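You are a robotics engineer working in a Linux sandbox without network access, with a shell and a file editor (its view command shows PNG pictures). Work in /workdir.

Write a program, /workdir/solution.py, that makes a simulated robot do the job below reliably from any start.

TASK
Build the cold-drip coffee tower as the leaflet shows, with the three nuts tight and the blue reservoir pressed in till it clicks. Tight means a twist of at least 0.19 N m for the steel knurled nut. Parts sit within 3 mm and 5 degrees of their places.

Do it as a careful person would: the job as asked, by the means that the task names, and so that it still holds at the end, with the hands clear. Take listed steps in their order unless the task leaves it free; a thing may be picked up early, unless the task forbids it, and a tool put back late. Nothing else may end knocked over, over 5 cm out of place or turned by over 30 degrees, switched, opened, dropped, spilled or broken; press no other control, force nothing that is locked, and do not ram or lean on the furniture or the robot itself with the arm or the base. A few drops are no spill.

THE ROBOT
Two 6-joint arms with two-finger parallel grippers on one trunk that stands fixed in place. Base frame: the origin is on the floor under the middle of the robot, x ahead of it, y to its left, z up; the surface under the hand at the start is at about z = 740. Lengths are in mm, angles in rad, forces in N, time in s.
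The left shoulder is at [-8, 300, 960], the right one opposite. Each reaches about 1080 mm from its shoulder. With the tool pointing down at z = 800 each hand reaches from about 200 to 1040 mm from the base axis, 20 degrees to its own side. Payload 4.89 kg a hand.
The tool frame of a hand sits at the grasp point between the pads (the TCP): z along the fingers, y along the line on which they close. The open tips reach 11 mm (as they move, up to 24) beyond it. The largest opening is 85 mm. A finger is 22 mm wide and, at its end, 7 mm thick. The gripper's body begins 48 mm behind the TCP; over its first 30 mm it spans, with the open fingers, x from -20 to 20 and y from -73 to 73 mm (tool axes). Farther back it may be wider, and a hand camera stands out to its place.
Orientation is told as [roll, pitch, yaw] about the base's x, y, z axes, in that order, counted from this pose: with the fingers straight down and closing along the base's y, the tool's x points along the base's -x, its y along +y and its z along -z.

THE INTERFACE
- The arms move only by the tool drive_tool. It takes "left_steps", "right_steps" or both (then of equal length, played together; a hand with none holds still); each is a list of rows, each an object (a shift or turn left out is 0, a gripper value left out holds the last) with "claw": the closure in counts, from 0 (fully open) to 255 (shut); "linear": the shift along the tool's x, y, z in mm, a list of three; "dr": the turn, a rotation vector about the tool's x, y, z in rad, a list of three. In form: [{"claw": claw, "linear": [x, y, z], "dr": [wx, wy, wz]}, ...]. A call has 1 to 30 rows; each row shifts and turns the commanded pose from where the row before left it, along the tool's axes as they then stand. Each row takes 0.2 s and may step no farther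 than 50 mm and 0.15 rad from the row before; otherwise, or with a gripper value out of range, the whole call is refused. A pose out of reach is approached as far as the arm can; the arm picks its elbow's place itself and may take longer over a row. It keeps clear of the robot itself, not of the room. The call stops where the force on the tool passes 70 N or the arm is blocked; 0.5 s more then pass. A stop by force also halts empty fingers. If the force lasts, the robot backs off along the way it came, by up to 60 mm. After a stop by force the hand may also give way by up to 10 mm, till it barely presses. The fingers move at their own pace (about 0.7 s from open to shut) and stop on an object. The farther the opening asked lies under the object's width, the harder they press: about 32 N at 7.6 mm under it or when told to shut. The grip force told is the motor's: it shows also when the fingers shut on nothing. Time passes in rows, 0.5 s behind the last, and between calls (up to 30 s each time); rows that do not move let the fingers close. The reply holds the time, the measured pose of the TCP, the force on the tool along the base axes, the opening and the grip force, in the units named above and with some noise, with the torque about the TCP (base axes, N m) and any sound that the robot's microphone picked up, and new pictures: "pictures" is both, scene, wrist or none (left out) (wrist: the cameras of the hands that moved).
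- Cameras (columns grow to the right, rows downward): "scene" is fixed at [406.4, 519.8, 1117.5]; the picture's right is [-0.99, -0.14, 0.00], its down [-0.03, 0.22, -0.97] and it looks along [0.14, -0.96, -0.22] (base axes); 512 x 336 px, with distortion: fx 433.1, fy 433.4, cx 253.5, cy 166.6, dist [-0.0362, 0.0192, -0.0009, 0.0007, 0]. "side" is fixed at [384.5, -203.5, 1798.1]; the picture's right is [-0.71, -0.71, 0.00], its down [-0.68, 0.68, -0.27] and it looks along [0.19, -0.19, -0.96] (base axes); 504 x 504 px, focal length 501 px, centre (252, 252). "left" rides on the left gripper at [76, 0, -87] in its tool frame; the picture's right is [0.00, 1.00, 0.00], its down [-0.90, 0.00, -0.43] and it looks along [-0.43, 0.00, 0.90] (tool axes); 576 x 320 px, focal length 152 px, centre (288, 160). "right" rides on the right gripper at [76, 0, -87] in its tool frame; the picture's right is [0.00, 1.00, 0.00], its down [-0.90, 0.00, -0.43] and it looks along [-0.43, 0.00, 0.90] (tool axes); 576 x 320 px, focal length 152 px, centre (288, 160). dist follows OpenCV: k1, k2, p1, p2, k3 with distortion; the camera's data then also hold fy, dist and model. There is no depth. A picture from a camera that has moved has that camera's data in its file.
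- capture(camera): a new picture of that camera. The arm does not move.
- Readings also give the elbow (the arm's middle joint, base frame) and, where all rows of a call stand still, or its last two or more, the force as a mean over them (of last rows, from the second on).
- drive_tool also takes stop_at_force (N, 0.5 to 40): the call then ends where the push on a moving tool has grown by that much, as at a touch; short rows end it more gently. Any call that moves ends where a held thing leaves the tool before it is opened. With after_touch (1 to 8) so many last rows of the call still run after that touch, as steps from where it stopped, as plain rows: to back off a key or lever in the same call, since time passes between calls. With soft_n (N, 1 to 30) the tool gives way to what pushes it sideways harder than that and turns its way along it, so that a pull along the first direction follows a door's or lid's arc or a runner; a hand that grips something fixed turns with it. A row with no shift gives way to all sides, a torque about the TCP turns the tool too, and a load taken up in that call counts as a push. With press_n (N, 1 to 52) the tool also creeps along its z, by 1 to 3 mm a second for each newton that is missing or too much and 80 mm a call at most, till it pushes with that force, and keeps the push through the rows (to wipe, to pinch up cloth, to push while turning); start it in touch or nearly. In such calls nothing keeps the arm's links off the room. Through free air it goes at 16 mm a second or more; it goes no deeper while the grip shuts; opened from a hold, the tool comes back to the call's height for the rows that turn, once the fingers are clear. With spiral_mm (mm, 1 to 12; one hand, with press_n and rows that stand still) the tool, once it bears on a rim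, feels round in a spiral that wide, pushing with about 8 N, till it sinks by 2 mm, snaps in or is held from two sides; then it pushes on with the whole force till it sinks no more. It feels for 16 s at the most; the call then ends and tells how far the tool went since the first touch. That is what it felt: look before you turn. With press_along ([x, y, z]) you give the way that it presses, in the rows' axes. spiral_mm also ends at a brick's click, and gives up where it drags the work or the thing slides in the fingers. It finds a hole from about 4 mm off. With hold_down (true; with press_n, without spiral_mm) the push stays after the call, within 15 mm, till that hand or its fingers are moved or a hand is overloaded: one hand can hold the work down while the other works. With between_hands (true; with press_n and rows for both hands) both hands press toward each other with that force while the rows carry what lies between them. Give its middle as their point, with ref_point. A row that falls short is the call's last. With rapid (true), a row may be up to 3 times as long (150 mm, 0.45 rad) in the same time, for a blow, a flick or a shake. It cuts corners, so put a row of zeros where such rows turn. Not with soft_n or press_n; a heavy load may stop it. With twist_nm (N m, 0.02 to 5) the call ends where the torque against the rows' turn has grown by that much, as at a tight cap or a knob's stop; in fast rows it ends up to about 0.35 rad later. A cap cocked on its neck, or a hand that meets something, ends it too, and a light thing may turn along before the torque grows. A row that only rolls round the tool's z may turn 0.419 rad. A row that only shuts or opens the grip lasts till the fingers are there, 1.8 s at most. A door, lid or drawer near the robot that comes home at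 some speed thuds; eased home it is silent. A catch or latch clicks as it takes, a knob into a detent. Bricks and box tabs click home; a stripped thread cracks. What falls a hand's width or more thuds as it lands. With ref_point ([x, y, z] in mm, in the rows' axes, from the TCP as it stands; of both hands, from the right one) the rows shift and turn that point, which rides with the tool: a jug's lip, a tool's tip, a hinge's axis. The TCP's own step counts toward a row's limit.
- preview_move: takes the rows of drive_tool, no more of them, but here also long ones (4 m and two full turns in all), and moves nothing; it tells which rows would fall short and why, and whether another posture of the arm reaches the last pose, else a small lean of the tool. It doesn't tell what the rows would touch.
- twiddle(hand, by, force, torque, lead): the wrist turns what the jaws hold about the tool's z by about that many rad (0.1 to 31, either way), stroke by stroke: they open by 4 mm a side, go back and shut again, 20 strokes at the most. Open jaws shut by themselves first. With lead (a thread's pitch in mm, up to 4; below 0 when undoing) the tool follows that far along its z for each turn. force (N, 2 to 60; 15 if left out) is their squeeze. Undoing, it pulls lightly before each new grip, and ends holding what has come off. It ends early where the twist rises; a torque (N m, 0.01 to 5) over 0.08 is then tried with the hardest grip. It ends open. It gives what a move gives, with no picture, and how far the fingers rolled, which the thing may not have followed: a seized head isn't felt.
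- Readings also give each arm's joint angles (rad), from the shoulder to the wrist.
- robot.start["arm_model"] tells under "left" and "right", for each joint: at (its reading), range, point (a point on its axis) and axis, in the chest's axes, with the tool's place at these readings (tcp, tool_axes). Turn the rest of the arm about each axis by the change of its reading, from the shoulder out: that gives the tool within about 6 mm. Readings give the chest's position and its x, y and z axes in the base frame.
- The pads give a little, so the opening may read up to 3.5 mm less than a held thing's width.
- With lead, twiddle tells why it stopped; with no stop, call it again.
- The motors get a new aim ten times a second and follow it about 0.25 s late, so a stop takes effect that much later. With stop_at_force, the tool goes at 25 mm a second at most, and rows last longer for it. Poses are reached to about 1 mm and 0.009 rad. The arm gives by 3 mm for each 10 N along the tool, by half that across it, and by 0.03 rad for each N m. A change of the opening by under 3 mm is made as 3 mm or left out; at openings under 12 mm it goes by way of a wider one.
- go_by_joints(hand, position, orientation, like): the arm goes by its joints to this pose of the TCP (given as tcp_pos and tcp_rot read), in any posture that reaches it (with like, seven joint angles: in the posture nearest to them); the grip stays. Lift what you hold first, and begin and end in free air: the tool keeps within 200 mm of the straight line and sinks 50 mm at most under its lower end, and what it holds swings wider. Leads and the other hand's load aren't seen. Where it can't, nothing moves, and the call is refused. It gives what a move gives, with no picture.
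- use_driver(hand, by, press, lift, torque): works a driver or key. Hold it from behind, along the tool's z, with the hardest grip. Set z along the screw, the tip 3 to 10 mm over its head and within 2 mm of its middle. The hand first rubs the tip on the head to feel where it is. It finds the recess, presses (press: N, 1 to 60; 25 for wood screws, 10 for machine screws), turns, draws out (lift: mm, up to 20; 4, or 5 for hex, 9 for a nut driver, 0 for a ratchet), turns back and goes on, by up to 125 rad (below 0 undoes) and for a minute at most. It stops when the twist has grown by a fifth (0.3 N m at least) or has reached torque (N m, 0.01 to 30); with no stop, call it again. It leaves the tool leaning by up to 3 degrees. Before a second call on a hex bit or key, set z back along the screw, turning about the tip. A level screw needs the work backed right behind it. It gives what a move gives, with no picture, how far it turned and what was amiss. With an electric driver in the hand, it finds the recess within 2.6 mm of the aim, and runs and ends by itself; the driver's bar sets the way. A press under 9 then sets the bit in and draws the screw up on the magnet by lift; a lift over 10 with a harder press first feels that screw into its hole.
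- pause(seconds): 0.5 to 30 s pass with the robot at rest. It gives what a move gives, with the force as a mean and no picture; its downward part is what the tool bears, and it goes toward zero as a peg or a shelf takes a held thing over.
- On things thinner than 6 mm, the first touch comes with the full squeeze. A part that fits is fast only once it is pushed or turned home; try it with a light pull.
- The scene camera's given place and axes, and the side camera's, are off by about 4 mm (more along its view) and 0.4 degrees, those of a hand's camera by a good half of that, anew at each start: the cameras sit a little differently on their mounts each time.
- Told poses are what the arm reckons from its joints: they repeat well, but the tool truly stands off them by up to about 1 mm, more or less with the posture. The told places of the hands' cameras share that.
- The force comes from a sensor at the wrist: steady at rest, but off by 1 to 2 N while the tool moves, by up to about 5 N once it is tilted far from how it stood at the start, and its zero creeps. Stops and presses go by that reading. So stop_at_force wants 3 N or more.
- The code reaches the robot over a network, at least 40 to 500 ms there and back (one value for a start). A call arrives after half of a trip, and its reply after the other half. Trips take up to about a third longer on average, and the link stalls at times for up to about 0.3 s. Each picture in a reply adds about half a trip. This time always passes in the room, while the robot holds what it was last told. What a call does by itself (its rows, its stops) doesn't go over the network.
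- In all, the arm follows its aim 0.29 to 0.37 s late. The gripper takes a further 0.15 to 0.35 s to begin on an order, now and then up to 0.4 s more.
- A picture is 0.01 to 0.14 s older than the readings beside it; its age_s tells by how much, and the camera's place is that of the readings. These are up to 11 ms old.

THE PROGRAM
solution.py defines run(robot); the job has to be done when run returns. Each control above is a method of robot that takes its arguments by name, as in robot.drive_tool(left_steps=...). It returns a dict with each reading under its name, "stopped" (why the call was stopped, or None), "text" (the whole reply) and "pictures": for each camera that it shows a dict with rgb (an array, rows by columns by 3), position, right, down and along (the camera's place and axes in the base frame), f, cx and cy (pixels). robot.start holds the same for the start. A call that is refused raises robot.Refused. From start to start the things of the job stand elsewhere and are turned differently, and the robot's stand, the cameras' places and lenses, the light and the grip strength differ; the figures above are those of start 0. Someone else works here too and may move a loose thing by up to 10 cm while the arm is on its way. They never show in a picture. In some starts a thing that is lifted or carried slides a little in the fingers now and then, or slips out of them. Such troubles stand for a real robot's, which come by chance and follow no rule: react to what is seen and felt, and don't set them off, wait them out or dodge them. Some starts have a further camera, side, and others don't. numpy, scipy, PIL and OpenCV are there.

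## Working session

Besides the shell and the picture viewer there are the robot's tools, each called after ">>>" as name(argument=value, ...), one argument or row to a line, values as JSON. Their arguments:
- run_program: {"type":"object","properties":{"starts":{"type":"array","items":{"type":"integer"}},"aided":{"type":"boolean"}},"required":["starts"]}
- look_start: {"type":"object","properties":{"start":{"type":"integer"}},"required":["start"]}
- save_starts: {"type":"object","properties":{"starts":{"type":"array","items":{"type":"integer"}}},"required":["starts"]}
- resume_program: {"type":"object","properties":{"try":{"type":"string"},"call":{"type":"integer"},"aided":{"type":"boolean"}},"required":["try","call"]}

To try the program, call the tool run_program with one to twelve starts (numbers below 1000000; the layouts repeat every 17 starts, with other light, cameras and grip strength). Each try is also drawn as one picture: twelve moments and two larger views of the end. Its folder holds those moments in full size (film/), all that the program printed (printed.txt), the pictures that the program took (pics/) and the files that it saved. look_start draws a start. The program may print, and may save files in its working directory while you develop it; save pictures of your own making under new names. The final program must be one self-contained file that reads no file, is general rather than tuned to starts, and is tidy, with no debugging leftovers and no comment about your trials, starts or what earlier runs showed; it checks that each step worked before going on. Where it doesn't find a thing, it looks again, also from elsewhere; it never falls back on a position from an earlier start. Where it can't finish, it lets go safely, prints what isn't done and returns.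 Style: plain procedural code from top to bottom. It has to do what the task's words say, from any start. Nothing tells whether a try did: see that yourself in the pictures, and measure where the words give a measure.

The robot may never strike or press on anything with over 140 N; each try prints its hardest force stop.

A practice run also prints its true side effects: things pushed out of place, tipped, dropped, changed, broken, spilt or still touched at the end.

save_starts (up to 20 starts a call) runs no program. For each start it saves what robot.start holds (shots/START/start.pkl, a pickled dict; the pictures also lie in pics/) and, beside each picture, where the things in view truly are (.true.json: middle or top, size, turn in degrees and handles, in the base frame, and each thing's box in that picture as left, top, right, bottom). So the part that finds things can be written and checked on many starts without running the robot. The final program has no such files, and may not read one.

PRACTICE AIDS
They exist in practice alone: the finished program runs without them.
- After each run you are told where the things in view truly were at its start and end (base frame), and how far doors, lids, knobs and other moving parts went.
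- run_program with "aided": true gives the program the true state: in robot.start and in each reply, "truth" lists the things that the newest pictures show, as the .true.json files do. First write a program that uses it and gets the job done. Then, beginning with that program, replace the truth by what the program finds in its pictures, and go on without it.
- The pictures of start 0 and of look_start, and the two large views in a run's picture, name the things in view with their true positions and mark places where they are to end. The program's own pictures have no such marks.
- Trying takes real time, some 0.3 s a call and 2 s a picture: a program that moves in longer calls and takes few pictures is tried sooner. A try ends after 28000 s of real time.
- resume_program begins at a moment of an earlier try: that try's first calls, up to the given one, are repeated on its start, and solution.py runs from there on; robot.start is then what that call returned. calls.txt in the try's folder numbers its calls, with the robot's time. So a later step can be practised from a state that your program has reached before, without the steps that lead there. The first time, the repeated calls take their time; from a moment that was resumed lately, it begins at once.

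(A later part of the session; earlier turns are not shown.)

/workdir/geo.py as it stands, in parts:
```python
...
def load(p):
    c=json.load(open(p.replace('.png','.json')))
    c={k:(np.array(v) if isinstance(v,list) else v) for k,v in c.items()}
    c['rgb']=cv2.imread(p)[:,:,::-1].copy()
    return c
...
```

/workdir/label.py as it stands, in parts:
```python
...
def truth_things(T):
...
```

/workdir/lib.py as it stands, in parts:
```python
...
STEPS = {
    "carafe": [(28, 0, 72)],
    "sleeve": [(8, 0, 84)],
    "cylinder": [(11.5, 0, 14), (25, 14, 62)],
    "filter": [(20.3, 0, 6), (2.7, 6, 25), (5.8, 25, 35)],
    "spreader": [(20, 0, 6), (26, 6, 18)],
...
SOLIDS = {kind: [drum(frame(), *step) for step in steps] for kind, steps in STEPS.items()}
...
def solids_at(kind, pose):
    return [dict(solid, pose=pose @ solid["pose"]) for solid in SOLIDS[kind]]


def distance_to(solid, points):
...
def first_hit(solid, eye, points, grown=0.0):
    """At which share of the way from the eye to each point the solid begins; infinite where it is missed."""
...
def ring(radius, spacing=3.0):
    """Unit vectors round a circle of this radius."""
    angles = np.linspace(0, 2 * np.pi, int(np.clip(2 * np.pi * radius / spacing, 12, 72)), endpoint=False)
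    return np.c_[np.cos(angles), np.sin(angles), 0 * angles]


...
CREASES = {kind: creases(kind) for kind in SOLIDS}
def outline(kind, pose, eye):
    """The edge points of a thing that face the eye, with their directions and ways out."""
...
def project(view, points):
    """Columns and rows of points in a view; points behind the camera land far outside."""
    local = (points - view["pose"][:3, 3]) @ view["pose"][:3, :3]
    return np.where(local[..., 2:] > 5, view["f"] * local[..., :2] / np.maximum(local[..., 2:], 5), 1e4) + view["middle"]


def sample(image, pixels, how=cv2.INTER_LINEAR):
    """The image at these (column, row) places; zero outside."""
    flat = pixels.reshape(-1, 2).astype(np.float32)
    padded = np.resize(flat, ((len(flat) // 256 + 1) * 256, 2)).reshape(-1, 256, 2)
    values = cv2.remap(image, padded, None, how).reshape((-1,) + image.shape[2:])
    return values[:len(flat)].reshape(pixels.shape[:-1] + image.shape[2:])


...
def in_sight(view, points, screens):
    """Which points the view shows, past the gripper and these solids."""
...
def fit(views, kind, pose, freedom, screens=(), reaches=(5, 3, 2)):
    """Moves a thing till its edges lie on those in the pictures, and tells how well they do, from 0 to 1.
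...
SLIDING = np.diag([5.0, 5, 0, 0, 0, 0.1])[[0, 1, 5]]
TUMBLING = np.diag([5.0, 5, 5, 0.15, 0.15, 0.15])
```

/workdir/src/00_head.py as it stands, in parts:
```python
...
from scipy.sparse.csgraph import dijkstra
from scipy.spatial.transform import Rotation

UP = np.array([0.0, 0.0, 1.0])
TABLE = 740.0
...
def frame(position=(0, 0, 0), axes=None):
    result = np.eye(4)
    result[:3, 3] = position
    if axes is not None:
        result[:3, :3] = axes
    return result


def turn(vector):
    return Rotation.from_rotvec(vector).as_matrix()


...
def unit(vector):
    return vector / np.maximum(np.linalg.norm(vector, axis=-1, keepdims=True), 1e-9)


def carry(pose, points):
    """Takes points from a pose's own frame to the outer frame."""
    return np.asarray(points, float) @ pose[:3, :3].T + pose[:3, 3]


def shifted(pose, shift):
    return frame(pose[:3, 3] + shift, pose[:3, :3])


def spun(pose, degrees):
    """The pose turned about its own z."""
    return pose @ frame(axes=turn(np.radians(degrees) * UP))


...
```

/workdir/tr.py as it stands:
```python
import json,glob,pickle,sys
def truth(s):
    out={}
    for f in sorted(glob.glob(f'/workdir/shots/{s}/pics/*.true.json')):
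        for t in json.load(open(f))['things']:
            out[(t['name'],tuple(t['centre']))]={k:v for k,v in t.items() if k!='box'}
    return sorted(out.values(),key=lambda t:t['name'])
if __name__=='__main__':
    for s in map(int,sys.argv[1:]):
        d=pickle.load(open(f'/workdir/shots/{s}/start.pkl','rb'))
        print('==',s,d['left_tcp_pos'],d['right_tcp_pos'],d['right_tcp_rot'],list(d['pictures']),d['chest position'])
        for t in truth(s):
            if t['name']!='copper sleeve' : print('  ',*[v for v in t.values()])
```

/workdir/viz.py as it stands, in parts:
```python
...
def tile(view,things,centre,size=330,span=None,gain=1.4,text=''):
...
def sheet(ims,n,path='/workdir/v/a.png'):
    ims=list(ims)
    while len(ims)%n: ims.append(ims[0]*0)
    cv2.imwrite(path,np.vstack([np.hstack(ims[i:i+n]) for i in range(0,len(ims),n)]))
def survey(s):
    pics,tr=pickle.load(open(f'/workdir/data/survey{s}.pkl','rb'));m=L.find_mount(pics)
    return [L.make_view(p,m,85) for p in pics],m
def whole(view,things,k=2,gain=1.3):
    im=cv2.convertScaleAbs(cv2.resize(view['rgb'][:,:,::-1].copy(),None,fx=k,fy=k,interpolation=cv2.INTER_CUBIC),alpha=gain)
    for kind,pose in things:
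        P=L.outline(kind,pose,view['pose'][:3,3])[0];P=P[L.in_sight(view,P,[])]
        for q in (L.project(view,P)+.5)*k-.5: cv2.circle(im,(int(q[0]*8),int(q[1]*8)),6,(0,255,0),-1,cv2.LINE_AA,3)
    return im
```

View /workdir/v/a.png

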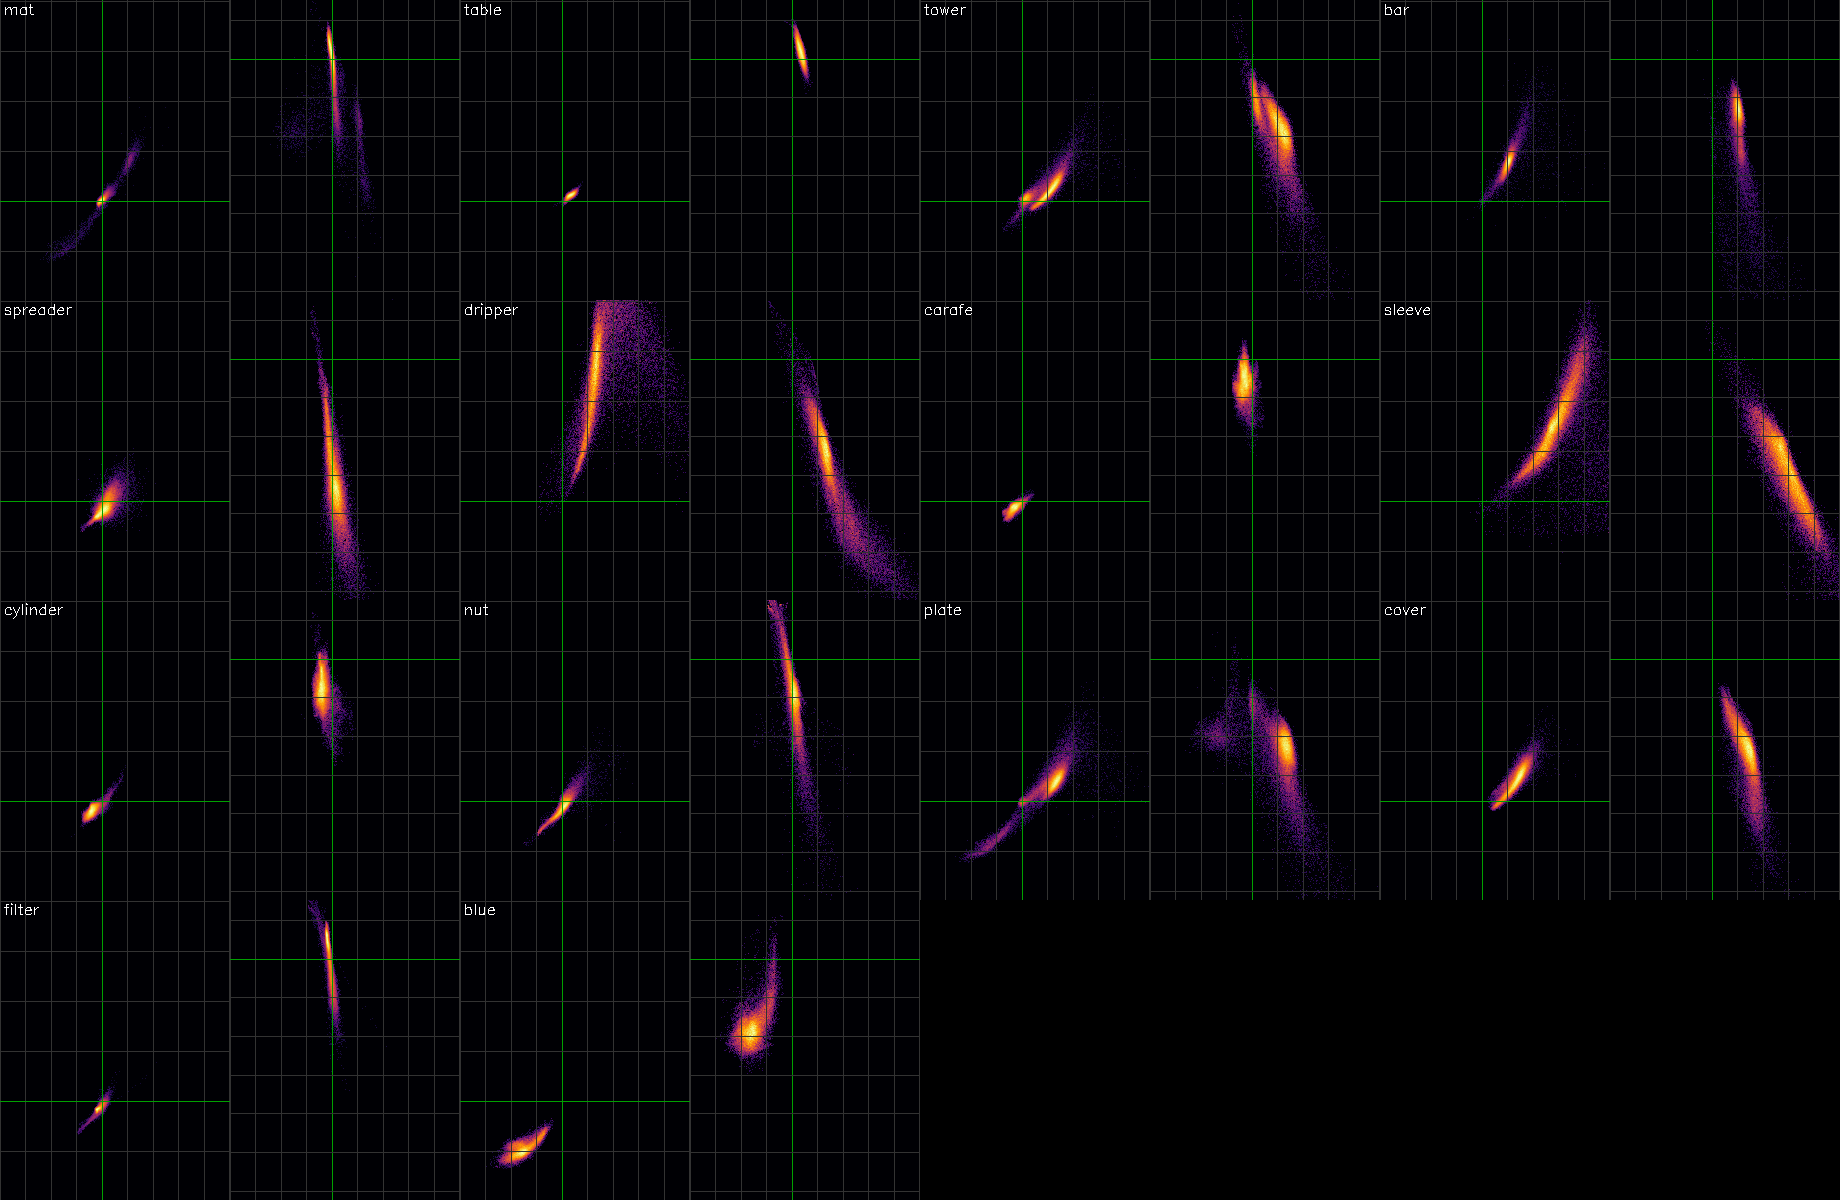

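```bash
cd /workdir && cat > fitcol.py <<'EOF'
import pickle,numpy as np
from viz import *
D=pickle.load(open('/workdir/cols.pkl','rb'));R=pickle.load(open('labels.pkl','rb'))
def feat(c,w):
    l=np.log((c+4)/(w+4));return np.c_[l[:,0]-l[:,1],l[:,1]-l[:,2],l.mean(1)]
for s in range(17):
    V,m=survey(s);tw=R[s][0][1][:3,3]
    X,Z=np.meshgrid(np.arange(-300,200,6),np.arange(10,150,6));P=tw+np.stack([X,0*X-400,Z],-1).reshape(-1,3)
    D[s]['wall']=np.concatenate([L.sample(v['rgb'],L.project(v,P))[L.in_sight(v,P,[])] for v in V])
C={'mat':['mat'],'pine':['table'],'wall':['wall'],'walnut':['plate','cover','tower'],'oak':['bar'],'copper':['sleeve'],'brass':['dripper'],'black':['spreader'],'blue':['blue'],'glass':['carafe','cylinder'],'white':['filter'],'steel':['nut']}
rng=np.random.default_rng(0);nu=5
for name,ks in C.items():
    F=np.concatenate([feat(D[s][k][rng.permutation(len(D[s][k]))[:2000]],np.median(D[s]['mat'],0)) for s in D for k in ks if k in D[s]])
    mu=np.median(F,0);S=np.diag((np.median(abs(F-mu),0)*1.5)**2)
    for it in range(30):
        d=F-mu;q=(d@np.linalg.inv(S)*d).sum(1);w=(nu+3)/(nu+q)*(q<30)
        mu=w@F/w.sum();S=(d.T*w)@d/w.sum()
    S+=np.diag([.006,.006,.03])**2
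    # order: brightness, red, yellow ; lower cholesky
    o=[2,0,1];Lc=np.linalg.cholesky(S[np.ix_(o,o)])
    print(f'    "{name}": {np.round(np.r_[mu[o],Lc[np.tril_indices(3)]],3).tolist()},')
EOF
python3 fitcol.py
```

```text
    "mat": [0.017999999225139618, -0.004000000189989805, -0.003000000026077032, 0.13699999451637268, -0.010999999940395355, 0.009999999776482582, -0.00800000037997961, 0.004000000189989805, 0.012000000104308128],
    "pine": [0.06199999898672104, 0.06800000369548798, 0.03799999877810478, 0.0860000029206276, -0.013000000268220901, 0.013000000268220901, -0.008999999612569809, 0.006000000052154064, 0.010999999940395355],
    "wall": [-0.31299999356269836, 0.050999999046325684, -0.012000000104308128, 0.1860000044107437, -0.007000000216066837, 0.01600000075995922, -0.010999999940395355, 0.017999999225139618, 0.01899999938905239],
    "walnut": [-0.8690000176429749, 0.24199999868869781, 0.12700000405311584, 0.20399999618530273, -0.04600000008940697, 0.0430000014603138, -0.05900000035762787, 0.03099999949336052, 0.03700000047683716],
    "oak": [-0.5659999847412109, 0.2029999941587448, 0.296999990940094, 0.1340000033378601, -0.007000000216066837, 0.017000000923871994, -0.019999999552965164, 0.026000000536441803, 0.028999999165534973],
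    "copper": [-1.1519999504089355, 0.5809999704360962, 0.6370000243186951, 0.30300000309944153, -0.10000000149011612, 0.04699999839067459, -0.2070000022649765, 0.07400000095367432, 0.08299999684095383],
    "brass": [-0.9980000257492065, 0.2619999945163727, 1.0049999952316284, 0.31700000166893005, -0.06499999761581421, 0.03099999949336052, -0.2709999978542328, 0.07800000160932541, 0.19499999284744263],
    "black": [-1.25, 0.017000000923871994, -0.06700000166893005, 0.3310000002384186, -0.029999999329447746, 0.026000000536441803, -0.032999999821186066, 0.020999999716877937, 0.03700000047683716],
    "blue": [-0.7379999756813049, -0.3109999895095825, -0.40299999713897705, 0.12999999523162842, 0.032999999821186066, 0.050999999046325684, 0.02800000086426735, 0.02199999988079071, 0.029999999329447746],
    "glass": [-0.2709999978542328, -0.0689999982714653, -0.07400000095367432, 0.12700000405311584, 0.0020000000949949026, 0.027000000700354576, 0.009999999776482582, 0.019999999552965164, 0.020999999716877937],
    "white": [0.06300000101327896, -0.027000000700354576, -0.06800000369548798, 0.1940000057220459, -0.014999999664723873, 0.009999999776482582, -0.012000000104308128, 0.004000000189989805, 0.013000000268220901],
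    "steel": [-0.34700000286102295, 0.004999999888241291, -0.05700000002980232, 0.27900001406669617, -0.03400000184774399, 0.02199999988079071, -0.04500000178813934, 0.017000000923871994, 0.023000000044703484],
```

```bash
cd /workdir && cat > src/35_find.py <<'EOF'
# ---------------------------------------------------------------- finding things

# Brightness, redness and yellowness against the mat, as logarithms: their means, then the triangle of their spreads.
MATERIALS = {
    "mat": [-0.05, 0.0, 0.0, 0.19, -0.016, 0.010, -0.012, 0.004, 0.012],
    "pine": [0.0, 0.075, 0.042, 0.14, -0.018, 0.013, -0.013, 0.006, 0.011],
    "wall": [-0.31, 0.051, -0.012, 0.19, -0.007, 0.016, -0.011, 0.018, 0.019],
    "walnut": [-0.87, 0.242, 0.127, 0.20, -0.046, 0.043, -0.059, 0.031, 0.037],
    "oak": [-0.65, 0.208, 0.310, 0.22, -0.014, 0.017, -0.035, 0.026, 0.032],
    "copper": [-1.15, 0.581, 0.637, 0.30, -0.100, 0.047, -0.207, 0.074, 0.083],
    "brass": [-1.00, 0.262, 1.005, 0.32, -0.065, 0.031, -0.271, 0.078, 0.195],
    "black": [-1.30, 0.020, -0.062, 0.28, -0.026, 0.026, -0.028, 0.021, 0.037],
    "blue": [-0.70, -0.290, -0.380, 0.17, 0.040, 0.060, 0.040, 0.040, 0.035],
    "glass": [-0.27, -0.069, -0.074, 0.13, 0.002, 0.027, 0.010, 0.020, 0.021],
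    "white": [0.06, -0.027, -0.068, 0.19, -0.015, 0.010, -0.012, 0.004, 0.013],
    "steel": [-0.35, 0.005, -0.057, 0.28, -0.034, 0.022, -0.045, 0.017, 0.023]}
MADE_OF = {"tower": "walnut", "reservoir": "blue", "spreader": "black", "dripper": "brass", "sleeve": "copper",
           "bar": "oak", "rack": "oak", "plate": "walnut", "cover": "walnut", "carafe": "glass", "cylinder": "glass",
           "filter": "white", "nut": "steel"}
CELL, LEVELS = 4.0, 28


def floor_grid(low, high, step):
    x, y = np.meshgrid(np.arange(low[0], high[0], step), np.arange(low[1], high[1], step), indexing="ij")
    return np.stack([x, y, 0 * x + TABLE], -1)


def mat_colour(views, low, high):
    points = floor_grid(low, high, 8).reshape(-1, 3)
    return np.median(np.concatenate([sample(view["rgb"], project(view, points))[in_sight(view, points, [])]
                                     for view in views]), 0)


def tell_materials(view, mat):
    """Adds to the view how likely each pixel is to show each material."""
    red, green, blue = np.log((view["rgb"] + 4) / (mat + 4)).transpose(2, 0, 1)
    tint = np.stack([(red + green + blue) / 3, red - green, green - blue], -1)
    odds = {}
    for name, numbers in MATERIALS.items():
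        spread = np.zeros((3, 3), np.float32)
        spread[np.tril_indices(3)] = numbers[3:]
        off = (tint - np.float32(numbers[:3])) @ np.linalg.inv(spread).T
        odds[name] = (1 + (off ** 2).sum(-1) / 5) ** -4 / np.linalg.det(spread)
    total = sum(odds.values()) + 1.5 * odds["mat"] + 0.05
    view["shows"] = {name: odds[name] / total for name in set(MADE_OF.values())}


def body_points(kind):
    """Points spread through a kind of thing and through a skin of air round it."""
    corners = CREASES[kind][:, 0]
    points = np.random.default_rng(0).uniform(corners.min(0) - 10, corners.max(0) + 10, (40000, 3))
    points = points[points[:, 2] < (30 if kind == "tower" else 100)]
    depth = np.min([distance_to(solid, points) for solid in SOLIDS[kind]], 0)
    return points[depth < -1.5][:70], points[(depth > 4) & (depth < 9)][:70]


BODIES = {kind: body_points(kind) for kind in SOLIDS}


def lowest(kind, pose):
    return carry(pose, CREASES[kind][:, 0])[:, 2].min()


def resting_tilts(kind):
    """The tilts at which a kind of thing can rest on a flat top."""
    if kind not in STEPS:
        return [0.0]
    profile = np.array([[side * radius, z] for radius, *ends in STEPS[kind] for z in ends for side in (-1, 1)], float)
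    faces = ConvexHull(profile).equations
    tilts = np.unique(np.round(np.arccos(-faces[:, 1]), 3))
    return tilts[:2] if kind == "sleeve" else tilts


def resting_poses(kind):
    """The ways that a kind of thing can rest, with its middle over the origin."""
    period = {"plate": 120, "bar": 180, "rack": 180}.get(kind, 1)
    for tilt in resting_tilts(kind):
        for yaw in range(0, 360, 20) if np.sin(tilt) > 0.01 else range(0, period, 10):
            pose = spun(frame(), yaw) @ frame(axes=turn([0, tilt, 0]))
            middle = carry(pose, BODIES[kind][0]).mean(0) if tilt else np.zeros(3)
            yield shifted(pose, [-middle[0], -middle[1], -lowest(kind, pose)])


def perches(kind):
    """Heights over the table at which its lowest point may be: on the table, on a plate or the rack, in or on the bar."""
    if kind in ("tower", "bar", "rack"):
        return [0]
    return {"reservoir": [0, 12, 14, 26], "dripper": [0, 4, 12, 26]}.get(kind, [0, 12, 26])


def material_volume(views, material, floor):
    """For each cell over the floor grid, how much the views that show it agree on this material."""
    cells = (floor[None] + CELL * (np.arange(LEVELS) + 0.5)[:, None, None, None] * UP).astype(np.float32)
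    votes, voters = 0, 0
    for view in views:
        if "cells" not in view:
            view["cells"] = project(view, cells).astype(np.float32).reshape(-1, floor.shape[1], 2)
        free = view["free"].astype(np.float32)
        votes = votes + cv2.remap(view["shows"][material] * free, view["cells"], None, cv2.INTER_LINEAR)
        voters = voters + cv2.remap(free, view["cells"], None, cv2.INTER_LINEAR)
    return (votes / np.maximum(voters, 2)).reshape(cells.shape[:3])


def guesses(kind, volume, floor, allowed, count):
    """The resting poses that best fill the volume with the thing and leave its skin of air empty."""
    margin, (rows, columns) = 36, allowed.shape
    padded = np.pad(volume, ((0, 12), (margin, margin), (margin, margin)))
    found = []
    for pose in resting_poses(kind):
        for perch in {height // 12 * 12 for height in perches(kind)}:
            fill = np.zeros(allowed.shape, np.float32)
            for points, weight in zip(BODIES[kind], (1.0, -0.8)):
                points = carry(pose, points) + perch * UP
                cells = np.floor(points[points[:, 2] > 0] / CELL + [0.5, 0.5, 0]).astype(int) + [margin, margin, 0]
                fill += weight / len(cells) * sum(padded[z, x:x + rows, y:y + columns] for x, y, z in cells)
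            for _ in range(2):
                x, y = np.unravel_index(np.argmax(fill * allowed), fill.shape)
                found.append((fill[x, y] + 0.08 * (pose[2, 2] > 0.99), shifted(pose, floor[x, y] + perch * UP)))
                fill[max(x - 6, 0):x + 7, max(y - 6, 0):y + 7] = 0
    chosen = []
    for _, pose in sorted(found, key=lambda guess: -guess[0]):
        if len(chosen) < count and all(differs(kind, pose, other) > 14 for other in chosen):
            chosen.append(pose)
    return chosen


def differs(kind, one, other):
    """How far, in mm, a thing has to move between two poses, leaving out turns that make no difference."""
    if kind in STEPS:
        ends = np.outer([0, STEPS[kind][-1][2]], UP)
        rim = STEPS[kind][-1][0] * np.linalg.norm(one[:3, 2] - other[:3, 2])
        return max(np.linalg.norm(carry(one, ends) - carry(other, ends), axis=1).max(), rim)
    corners = CREASES[kind][::7, 0]
    turns = (0, 180) if kind in ("bar", "rack") else (0, 120, 240)
    return min(np.linalg.norm(carry(one, corners) - carry(spun(other, angle), corners), axis=1).max() for angle in turns)


def colour_match(views, kind, pose, screens):
    """How much more the thing's material shows inside its outline than just outside it."""
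    inside, outside = [[0]], [[0]]
    for view in views:
        eye, shows = view["pose"][:3, 3], view["shows"][MADE_OF[kind]]
        points, _, ways = outline(kind, pose, eye)
        around = points + 3.0 * unit(ways - unit(points - eye) * (ways * unit(points - eye)).sum(1, keepdims=True))
        around = around[np.isinf(np.min([first_hit(solid, eye, around, 1.5) for solid in solids_at(kind, pose)], 0))]
        for values, spots in ((inside, carry(pose, BODIES[kind][0])), (outside, around)):
            values.append(sample(shows, project(view, spots[in_sight(view, spots, screens)])))
    inside, outside = np.concatenate(inside), np.concatenate(outside)
    return inside.sum() / (len(inside) + 10) - outside.mean()


def at_rest(kind, pose):
    """The pose set exactly on the face and the perch that it nearly rests on; None if it is propped up."""
    tilt = np.arccos(np.clip(pose[2, 2], -1, 1))
    nearest = min(resting_tilts(kind), key=lambda resting: abs(resting - tilt))
    middle = carry(pose, BODIES[kind][0]).mean(0)
    change = turn((nearest - tilt) * unit(np.cross(UP, pose[:3, 2])))
    level = frame(middle + change @ (pose[:3, 3] - middle), change @ pose[:3, :3])
    drop = min((lowest(kind, level) - TABLE - perch for perch in perches(kind)), key=abs)
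    return shifted(level, -drop * UP) if abs(nearest - tilt) < 0.1 and abs(drop) < 3.5 else None


def locate(views, kind, guess, screens, reaches=(5, 3, 2)):
    """Fits a thing near the guess, at rest if that will do; gives its pose and how well it matches the pictures."""
    fits = []
    if at_rest(kind, guess) is not None:
        fits.append(fit(views, kind, at_rest(kind, guess), SLIDING, screens, reaches))
    if kind not in ("tower", "bar", "rack"):
        pose, score = fit(views, kind, guess, TUMBLING, screens, reaches)
        if at_rest(kind, pose) is not None:
            fits.append(fit(views, kind, at_rest(kind, pose), SLIDING, screens, (3, 2)))
        if lowest(kind, pose) > TABLE - 3:
            fits.append((pose, score - 0.05))
    return max([(pose, score + colour_match(views, kind, pose, screens)) for pose, score in fits] + [(guess, 0.0)],
               key=lambda result: result[1])


def blot_out(views, solids):
    """Marks the pixels that these solids cover as explained."""
    for view in views:
        for solid in solids:
            section = ring(12) if solid["round"] else np.array([[1, 1, 0], [1, -1, 0], [-1, -1, 0], [-1, 1, 0]])
            corners = np.concatenate([section - UP, section + UP]) * (solid["half"] + 1.5)
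            pixels = project(view, carry(solid["pose"], corners))
            if pixels.max() < 5000:
                cv2.fillConvexPoly(view["free"], cv2.convexHull(np.round(pixels).astype(np.int32)), 0)


def search(views, wanted, floor, allowed, known):
    """Finds the wanted kinds, one thing after the other, where nothing that is known explains the pictures."""
    views = [dict(view, free=view["open"].copy()) for view in views]
    screens, found = list(known), []
    blot_out(views, screens)
    for kind in sorted(wanted, key=list(MADE_OF).index):
        volume = material_volume(views, MADE_OF[kind], floor)
        fits = [locate(views, kind, guess, screens) for guess in guesses(kind, volume, floor, allowed, 6)]
        pose, score = max(fits, key=lambda result: result[1])
        if score > LEAST_MATCH:
            found.append({"kind": kind, "pose": pose, "score": score, "all": fits})
            screens += solids_at(kind, pose)
            blot_out(views, solids_at(kind, pose))
    return found


LEAST_MATCH = 0.0
KIT = ["reservoir", "spreader", "dripper", "bar", "rack", "cover", "carafe", "cylinder", "filter"] \
    + 6 * ["sleeve"] + 2 * ["plate"] + 3 * ["nut"]


EOF
sed -i 's/^from scipy.spatial.transform import Rotation/from scipy.spatial import ConvexHull\nfrom scipy.spatial.transform import Rotation/' src/00_head.py
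./mk; cat > tfind.py <<'EOF'
from label import *
import time,os
def find_all(V,log=True):
    t=time.time()
    mat=L.mat_colour(V[:3],(450,-560),(780,-250))
    for v in V[:3]: L.tell_materials(v,mat)
    fl=L.floor_grid((380,-480),(920,0),4)
    tw=L.search(V[:3],['tower'],fl,np.ones(fl.shape[:2]),[])[0]
    T=tw['pose'];mat=L.mat_colour(V,T[:2,3]+[-300,-370],T[:2,3]+[240,85])
    for v in V: L.tell_materials(v,mat)
    T2,sc=L.locate(V,'tower',T,[])
    fl=L.floor_grid(T[:2,3]+[-360,-410],T[:2,3]+[280,200],4);rel=fl-T[:3,3]
    al=(rel[...,1]<115)|(rel[...,0]<-95)
    F=L.search(V,L.KIT,fl,al,L.solids_at('tower',T2))
    return [dict(kind='tower',pose=T2,score=sc,all=[],first=tw['score'])]+F,time.time()-t
if __name__=='__main__':
  for s in map(int,sys.argv[1:]):
    V,m=survey(s);F,t=find_all(V);TT=truth_things(tr.truth(s));txt=''
    for f in F:
        e=min([L.differs(f['kind'],f['pose'],p) for k,p in TT if k==f['kind']]+[999])
        others=[sc for p,sc in f['all'] if L.differs(f['kind'],p,f['pose'])>8]
        tilt=np.degrees(np.arccos(min(f['pose'][2,2],1)))
        txt+=f" {f['kind'][:3]} {f['score']:.2f}/{max(others+[0]):.2f}"+(f" e{e:.0f}" if 3<e<999 else '')+(f" t{tilt:.0f} z{L.lowest(f['kind'],f['pose'])-740:.0f}" if tilt>.1 else '')+';'
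    print(s,f'{t:.0f}s',txt,flush=True)
    pickle.dump([(f['kind'],f['pose']) for f in F],open(f'data/found{s}.pkl','wb'))
    cv2.imwrite(f'v/f{s}.png',np.vstack([whole(V[i],[(f['kind'],f['pose']) for f in F],k=1.6) [:330,100:820] for i in (4,6)]))
EOF
export OMP_NUM_THREADS=1; python3 tfind.py 0 2
```

```text
0 16s  tow 1.45/0.00; res 1.02/0.85 t31 z0; spr 1.40/1.37; dri 1.39/1.16; sle 1.27/1.24; sle 1.33/1.24; sle 1.39/1.24; sle 1.24/1.07; sle 1.16/1.07 e12; sle 1.17/1.12 e12; bar 1.66/1.20; rac 1.56/0.69; pla 1.56/1.21; pla 0.52/0.48 e562; cov 1.56/1.03; car 1.15/1.05 e72 t180 z0; cyl 1.15/1.13; fil 1.13/0.68; nut 0.95/0.77; nut 0.90/0.77 e86; nut 0.76/0.66 e469 t65 z0;
2 16s  tow 1.32/0.00; res 1.35/1.06 t90 z0; spr 1.31/1.26 e52 t180 z0; dri 1.32/1.32 t67 z0; sle 1.32/1.31; sle 1.31/1.20 e12; sle 1.31/1.19; sle 1.44/1.19; sle 1.21/1.19; sle 1.19/1.14 e8 t3 z4; bar 1.48/1.12; rac 0.77/0.65; pla 1.41/1.38; pla 1.38/0.97 t1 z-3; cov 1.33/1.00; car 1.11/0.93; cyl 1.17/0.83; fil 0.75/0.74 e381 t90 z0; nut 0.83/0.74 e248; nut 0.74/0.66; nut 0.71/0.70 e465 t90 z0;
```

```bash
cd /workdir && python3 -c "
import cv2,numpy as np
cv2.imwrite('v/a.png',np.hstack([cv2.imread(f'v/f{s}.png') for s in (0,2)]))
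from viz import *
V,m=survey(0)
mat=L.mat_colour(V,(350,-660),(860,-220));ims=[]
for v in (V[4],V[6],V[1]):
    L.tell_materials(v,mat);S=v['shows']
    col={'walnut':(20,60,140),'oak':(0,160,200),'copper':(0,60,255),'brass':(0,255,255),'black':(255,0,255),'blue':(255,0,0),'glass':(255,255,0),'white':(255,255,255),'steel':(0,255,0)}
    im=sum(S[k][...,None]*np.array(c) for k,c in col.items())*v['open'][...,None]
    ims.append(cv2.resize(np.hstack([v['rgb'][:,:,::-1]*1.3,im]).clip(0,255).astype('u1')[:250],None,fx=1.6,fy=1.6))
cv2.imwrite('v/b.png',np.vstack(ims))
"
```

```text
(no output)
```

View /workdir/v/b.png

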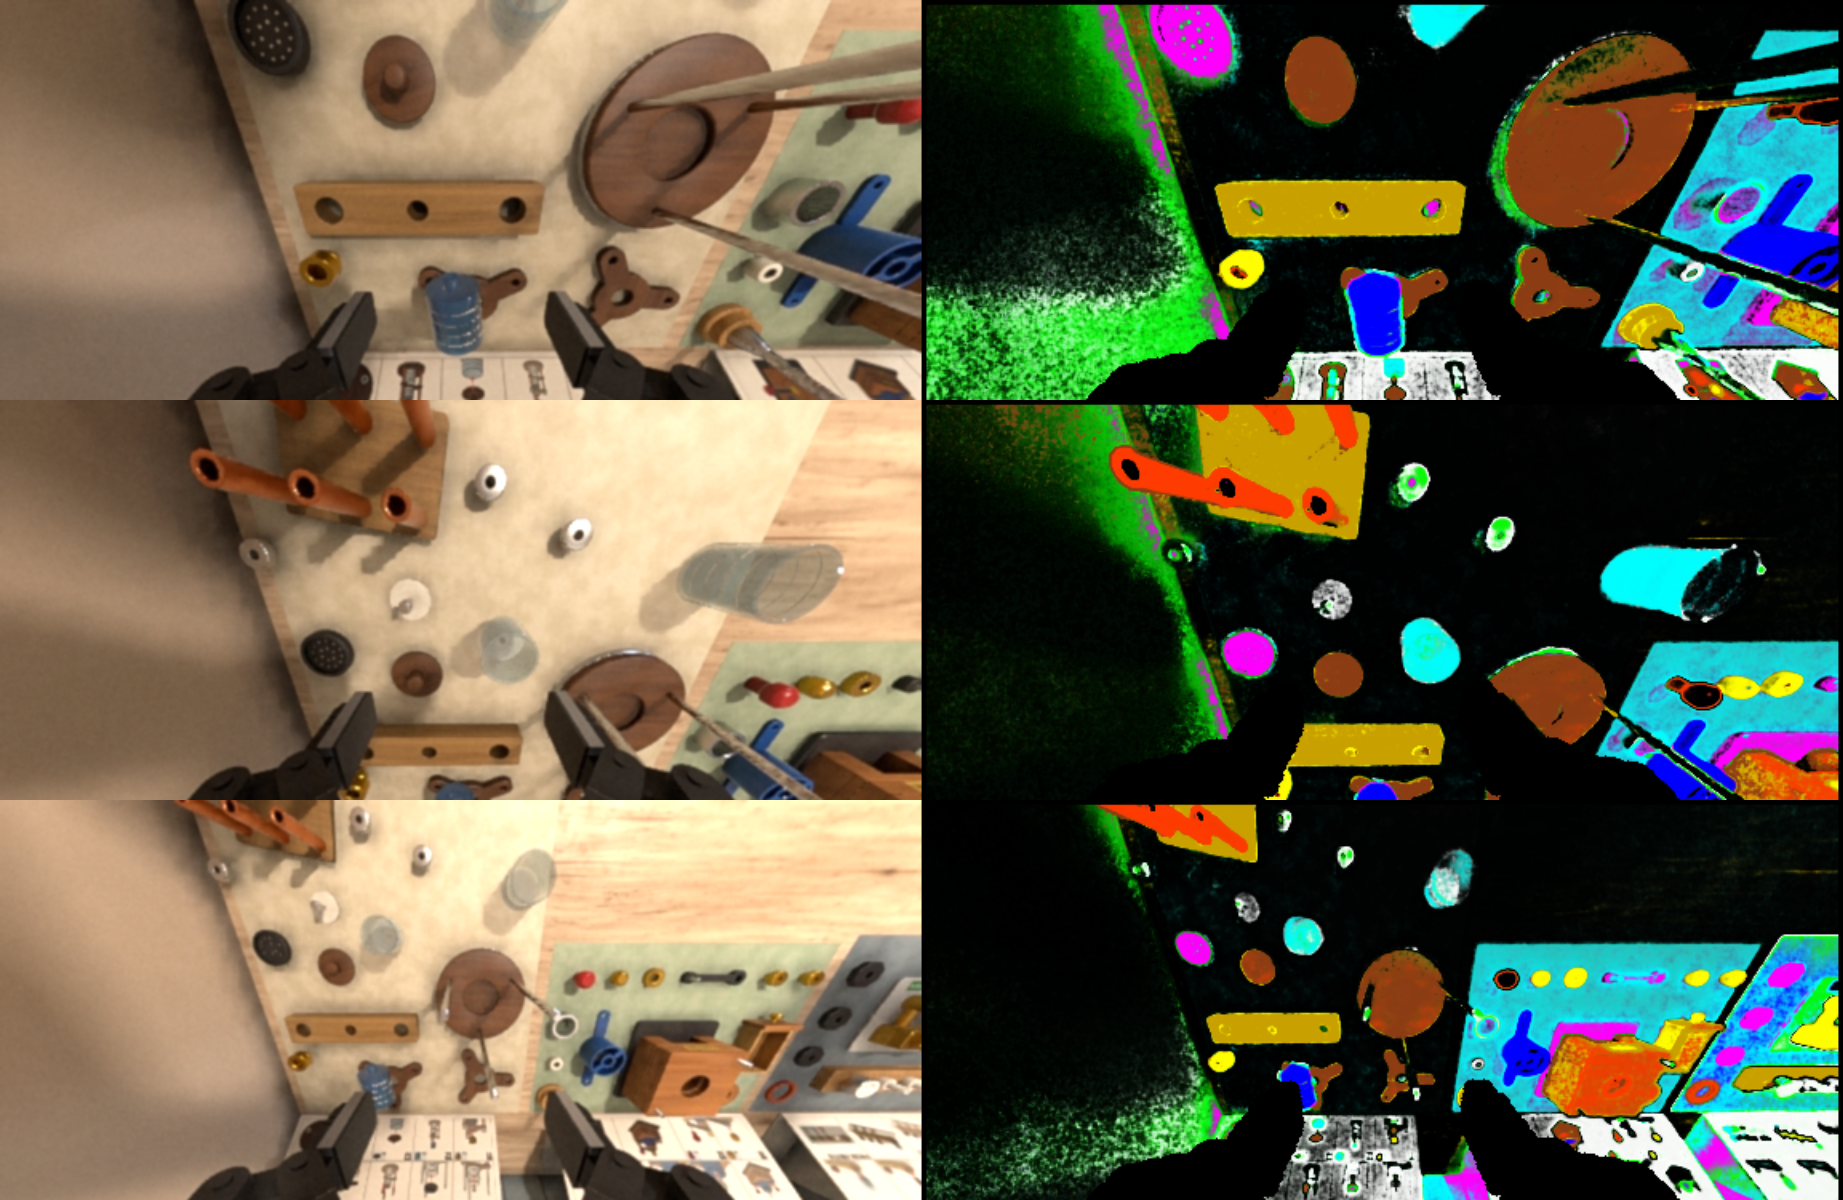

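View /workdir/v/a.png

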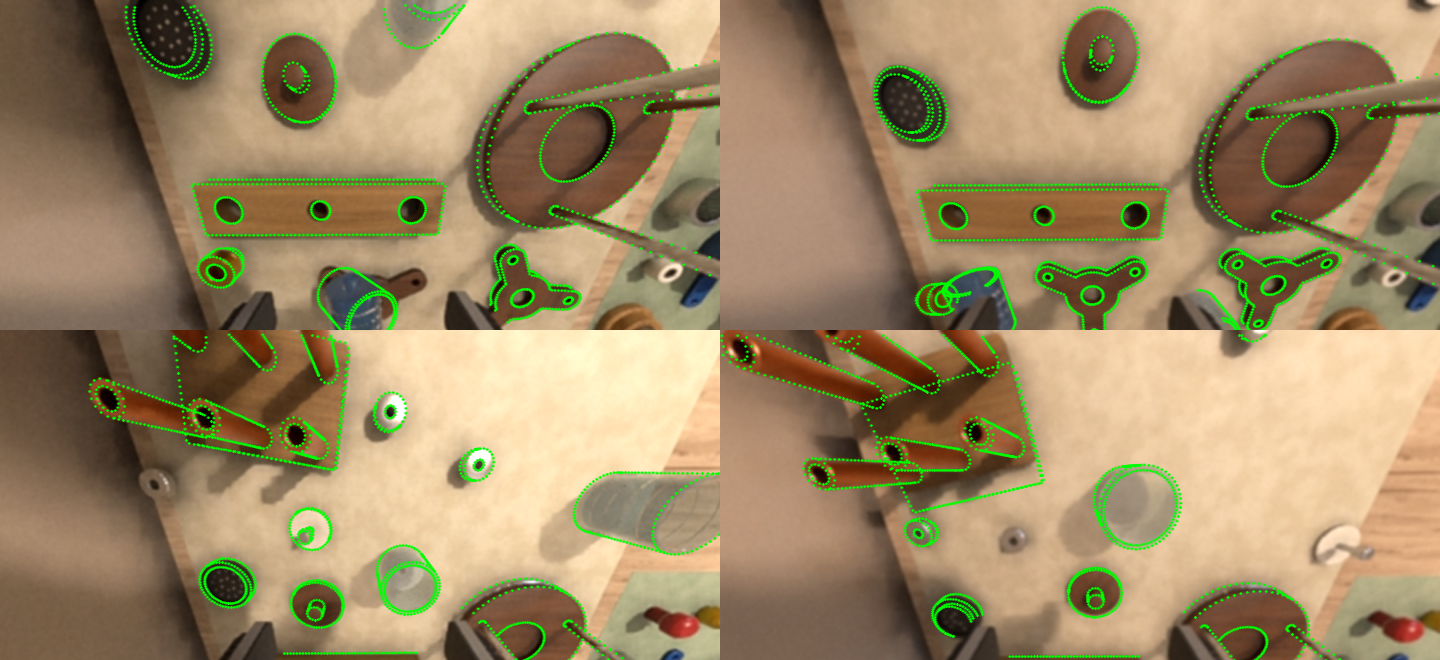

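```bash
cd /workdir && python3 - <<'EOF'
from viz import *
R=pickle.load(open('labels.pkl','rb'));ims=[]
for s in (2,3,5,8,9,15):
    V,m=survey(s);T=R[s][0][1];mat=L.mat_colour(V,T[:2,3]+[-300,-370],T[:2,3]+[240,85])
    for v in V: L.tell_materials(v,mat)
    for k,p in R[s]:
        if k in('filter','nut'):
            c=L.carry(p,[0,0,10]);vs=[v for v in V if L.in_sight(v,c[None],[])[0]];vs.sort(key=lambda v:np.linalg.norm(v['pose'][:3,3]-c))
            for v in (vs[0],vs[len(vs)//2]):
                S=v['shows'];w=dict(v,rgb=np.stack([S['white'],S['steel'],S['glass']],-1)*180)
                ims+= [tile(v,[],c,size=155,span=35,text=f'{s}'),tile(w,[],c,size=155,span=35)]
sheet(ims,12)
EOF
```

```text
(no output)
```

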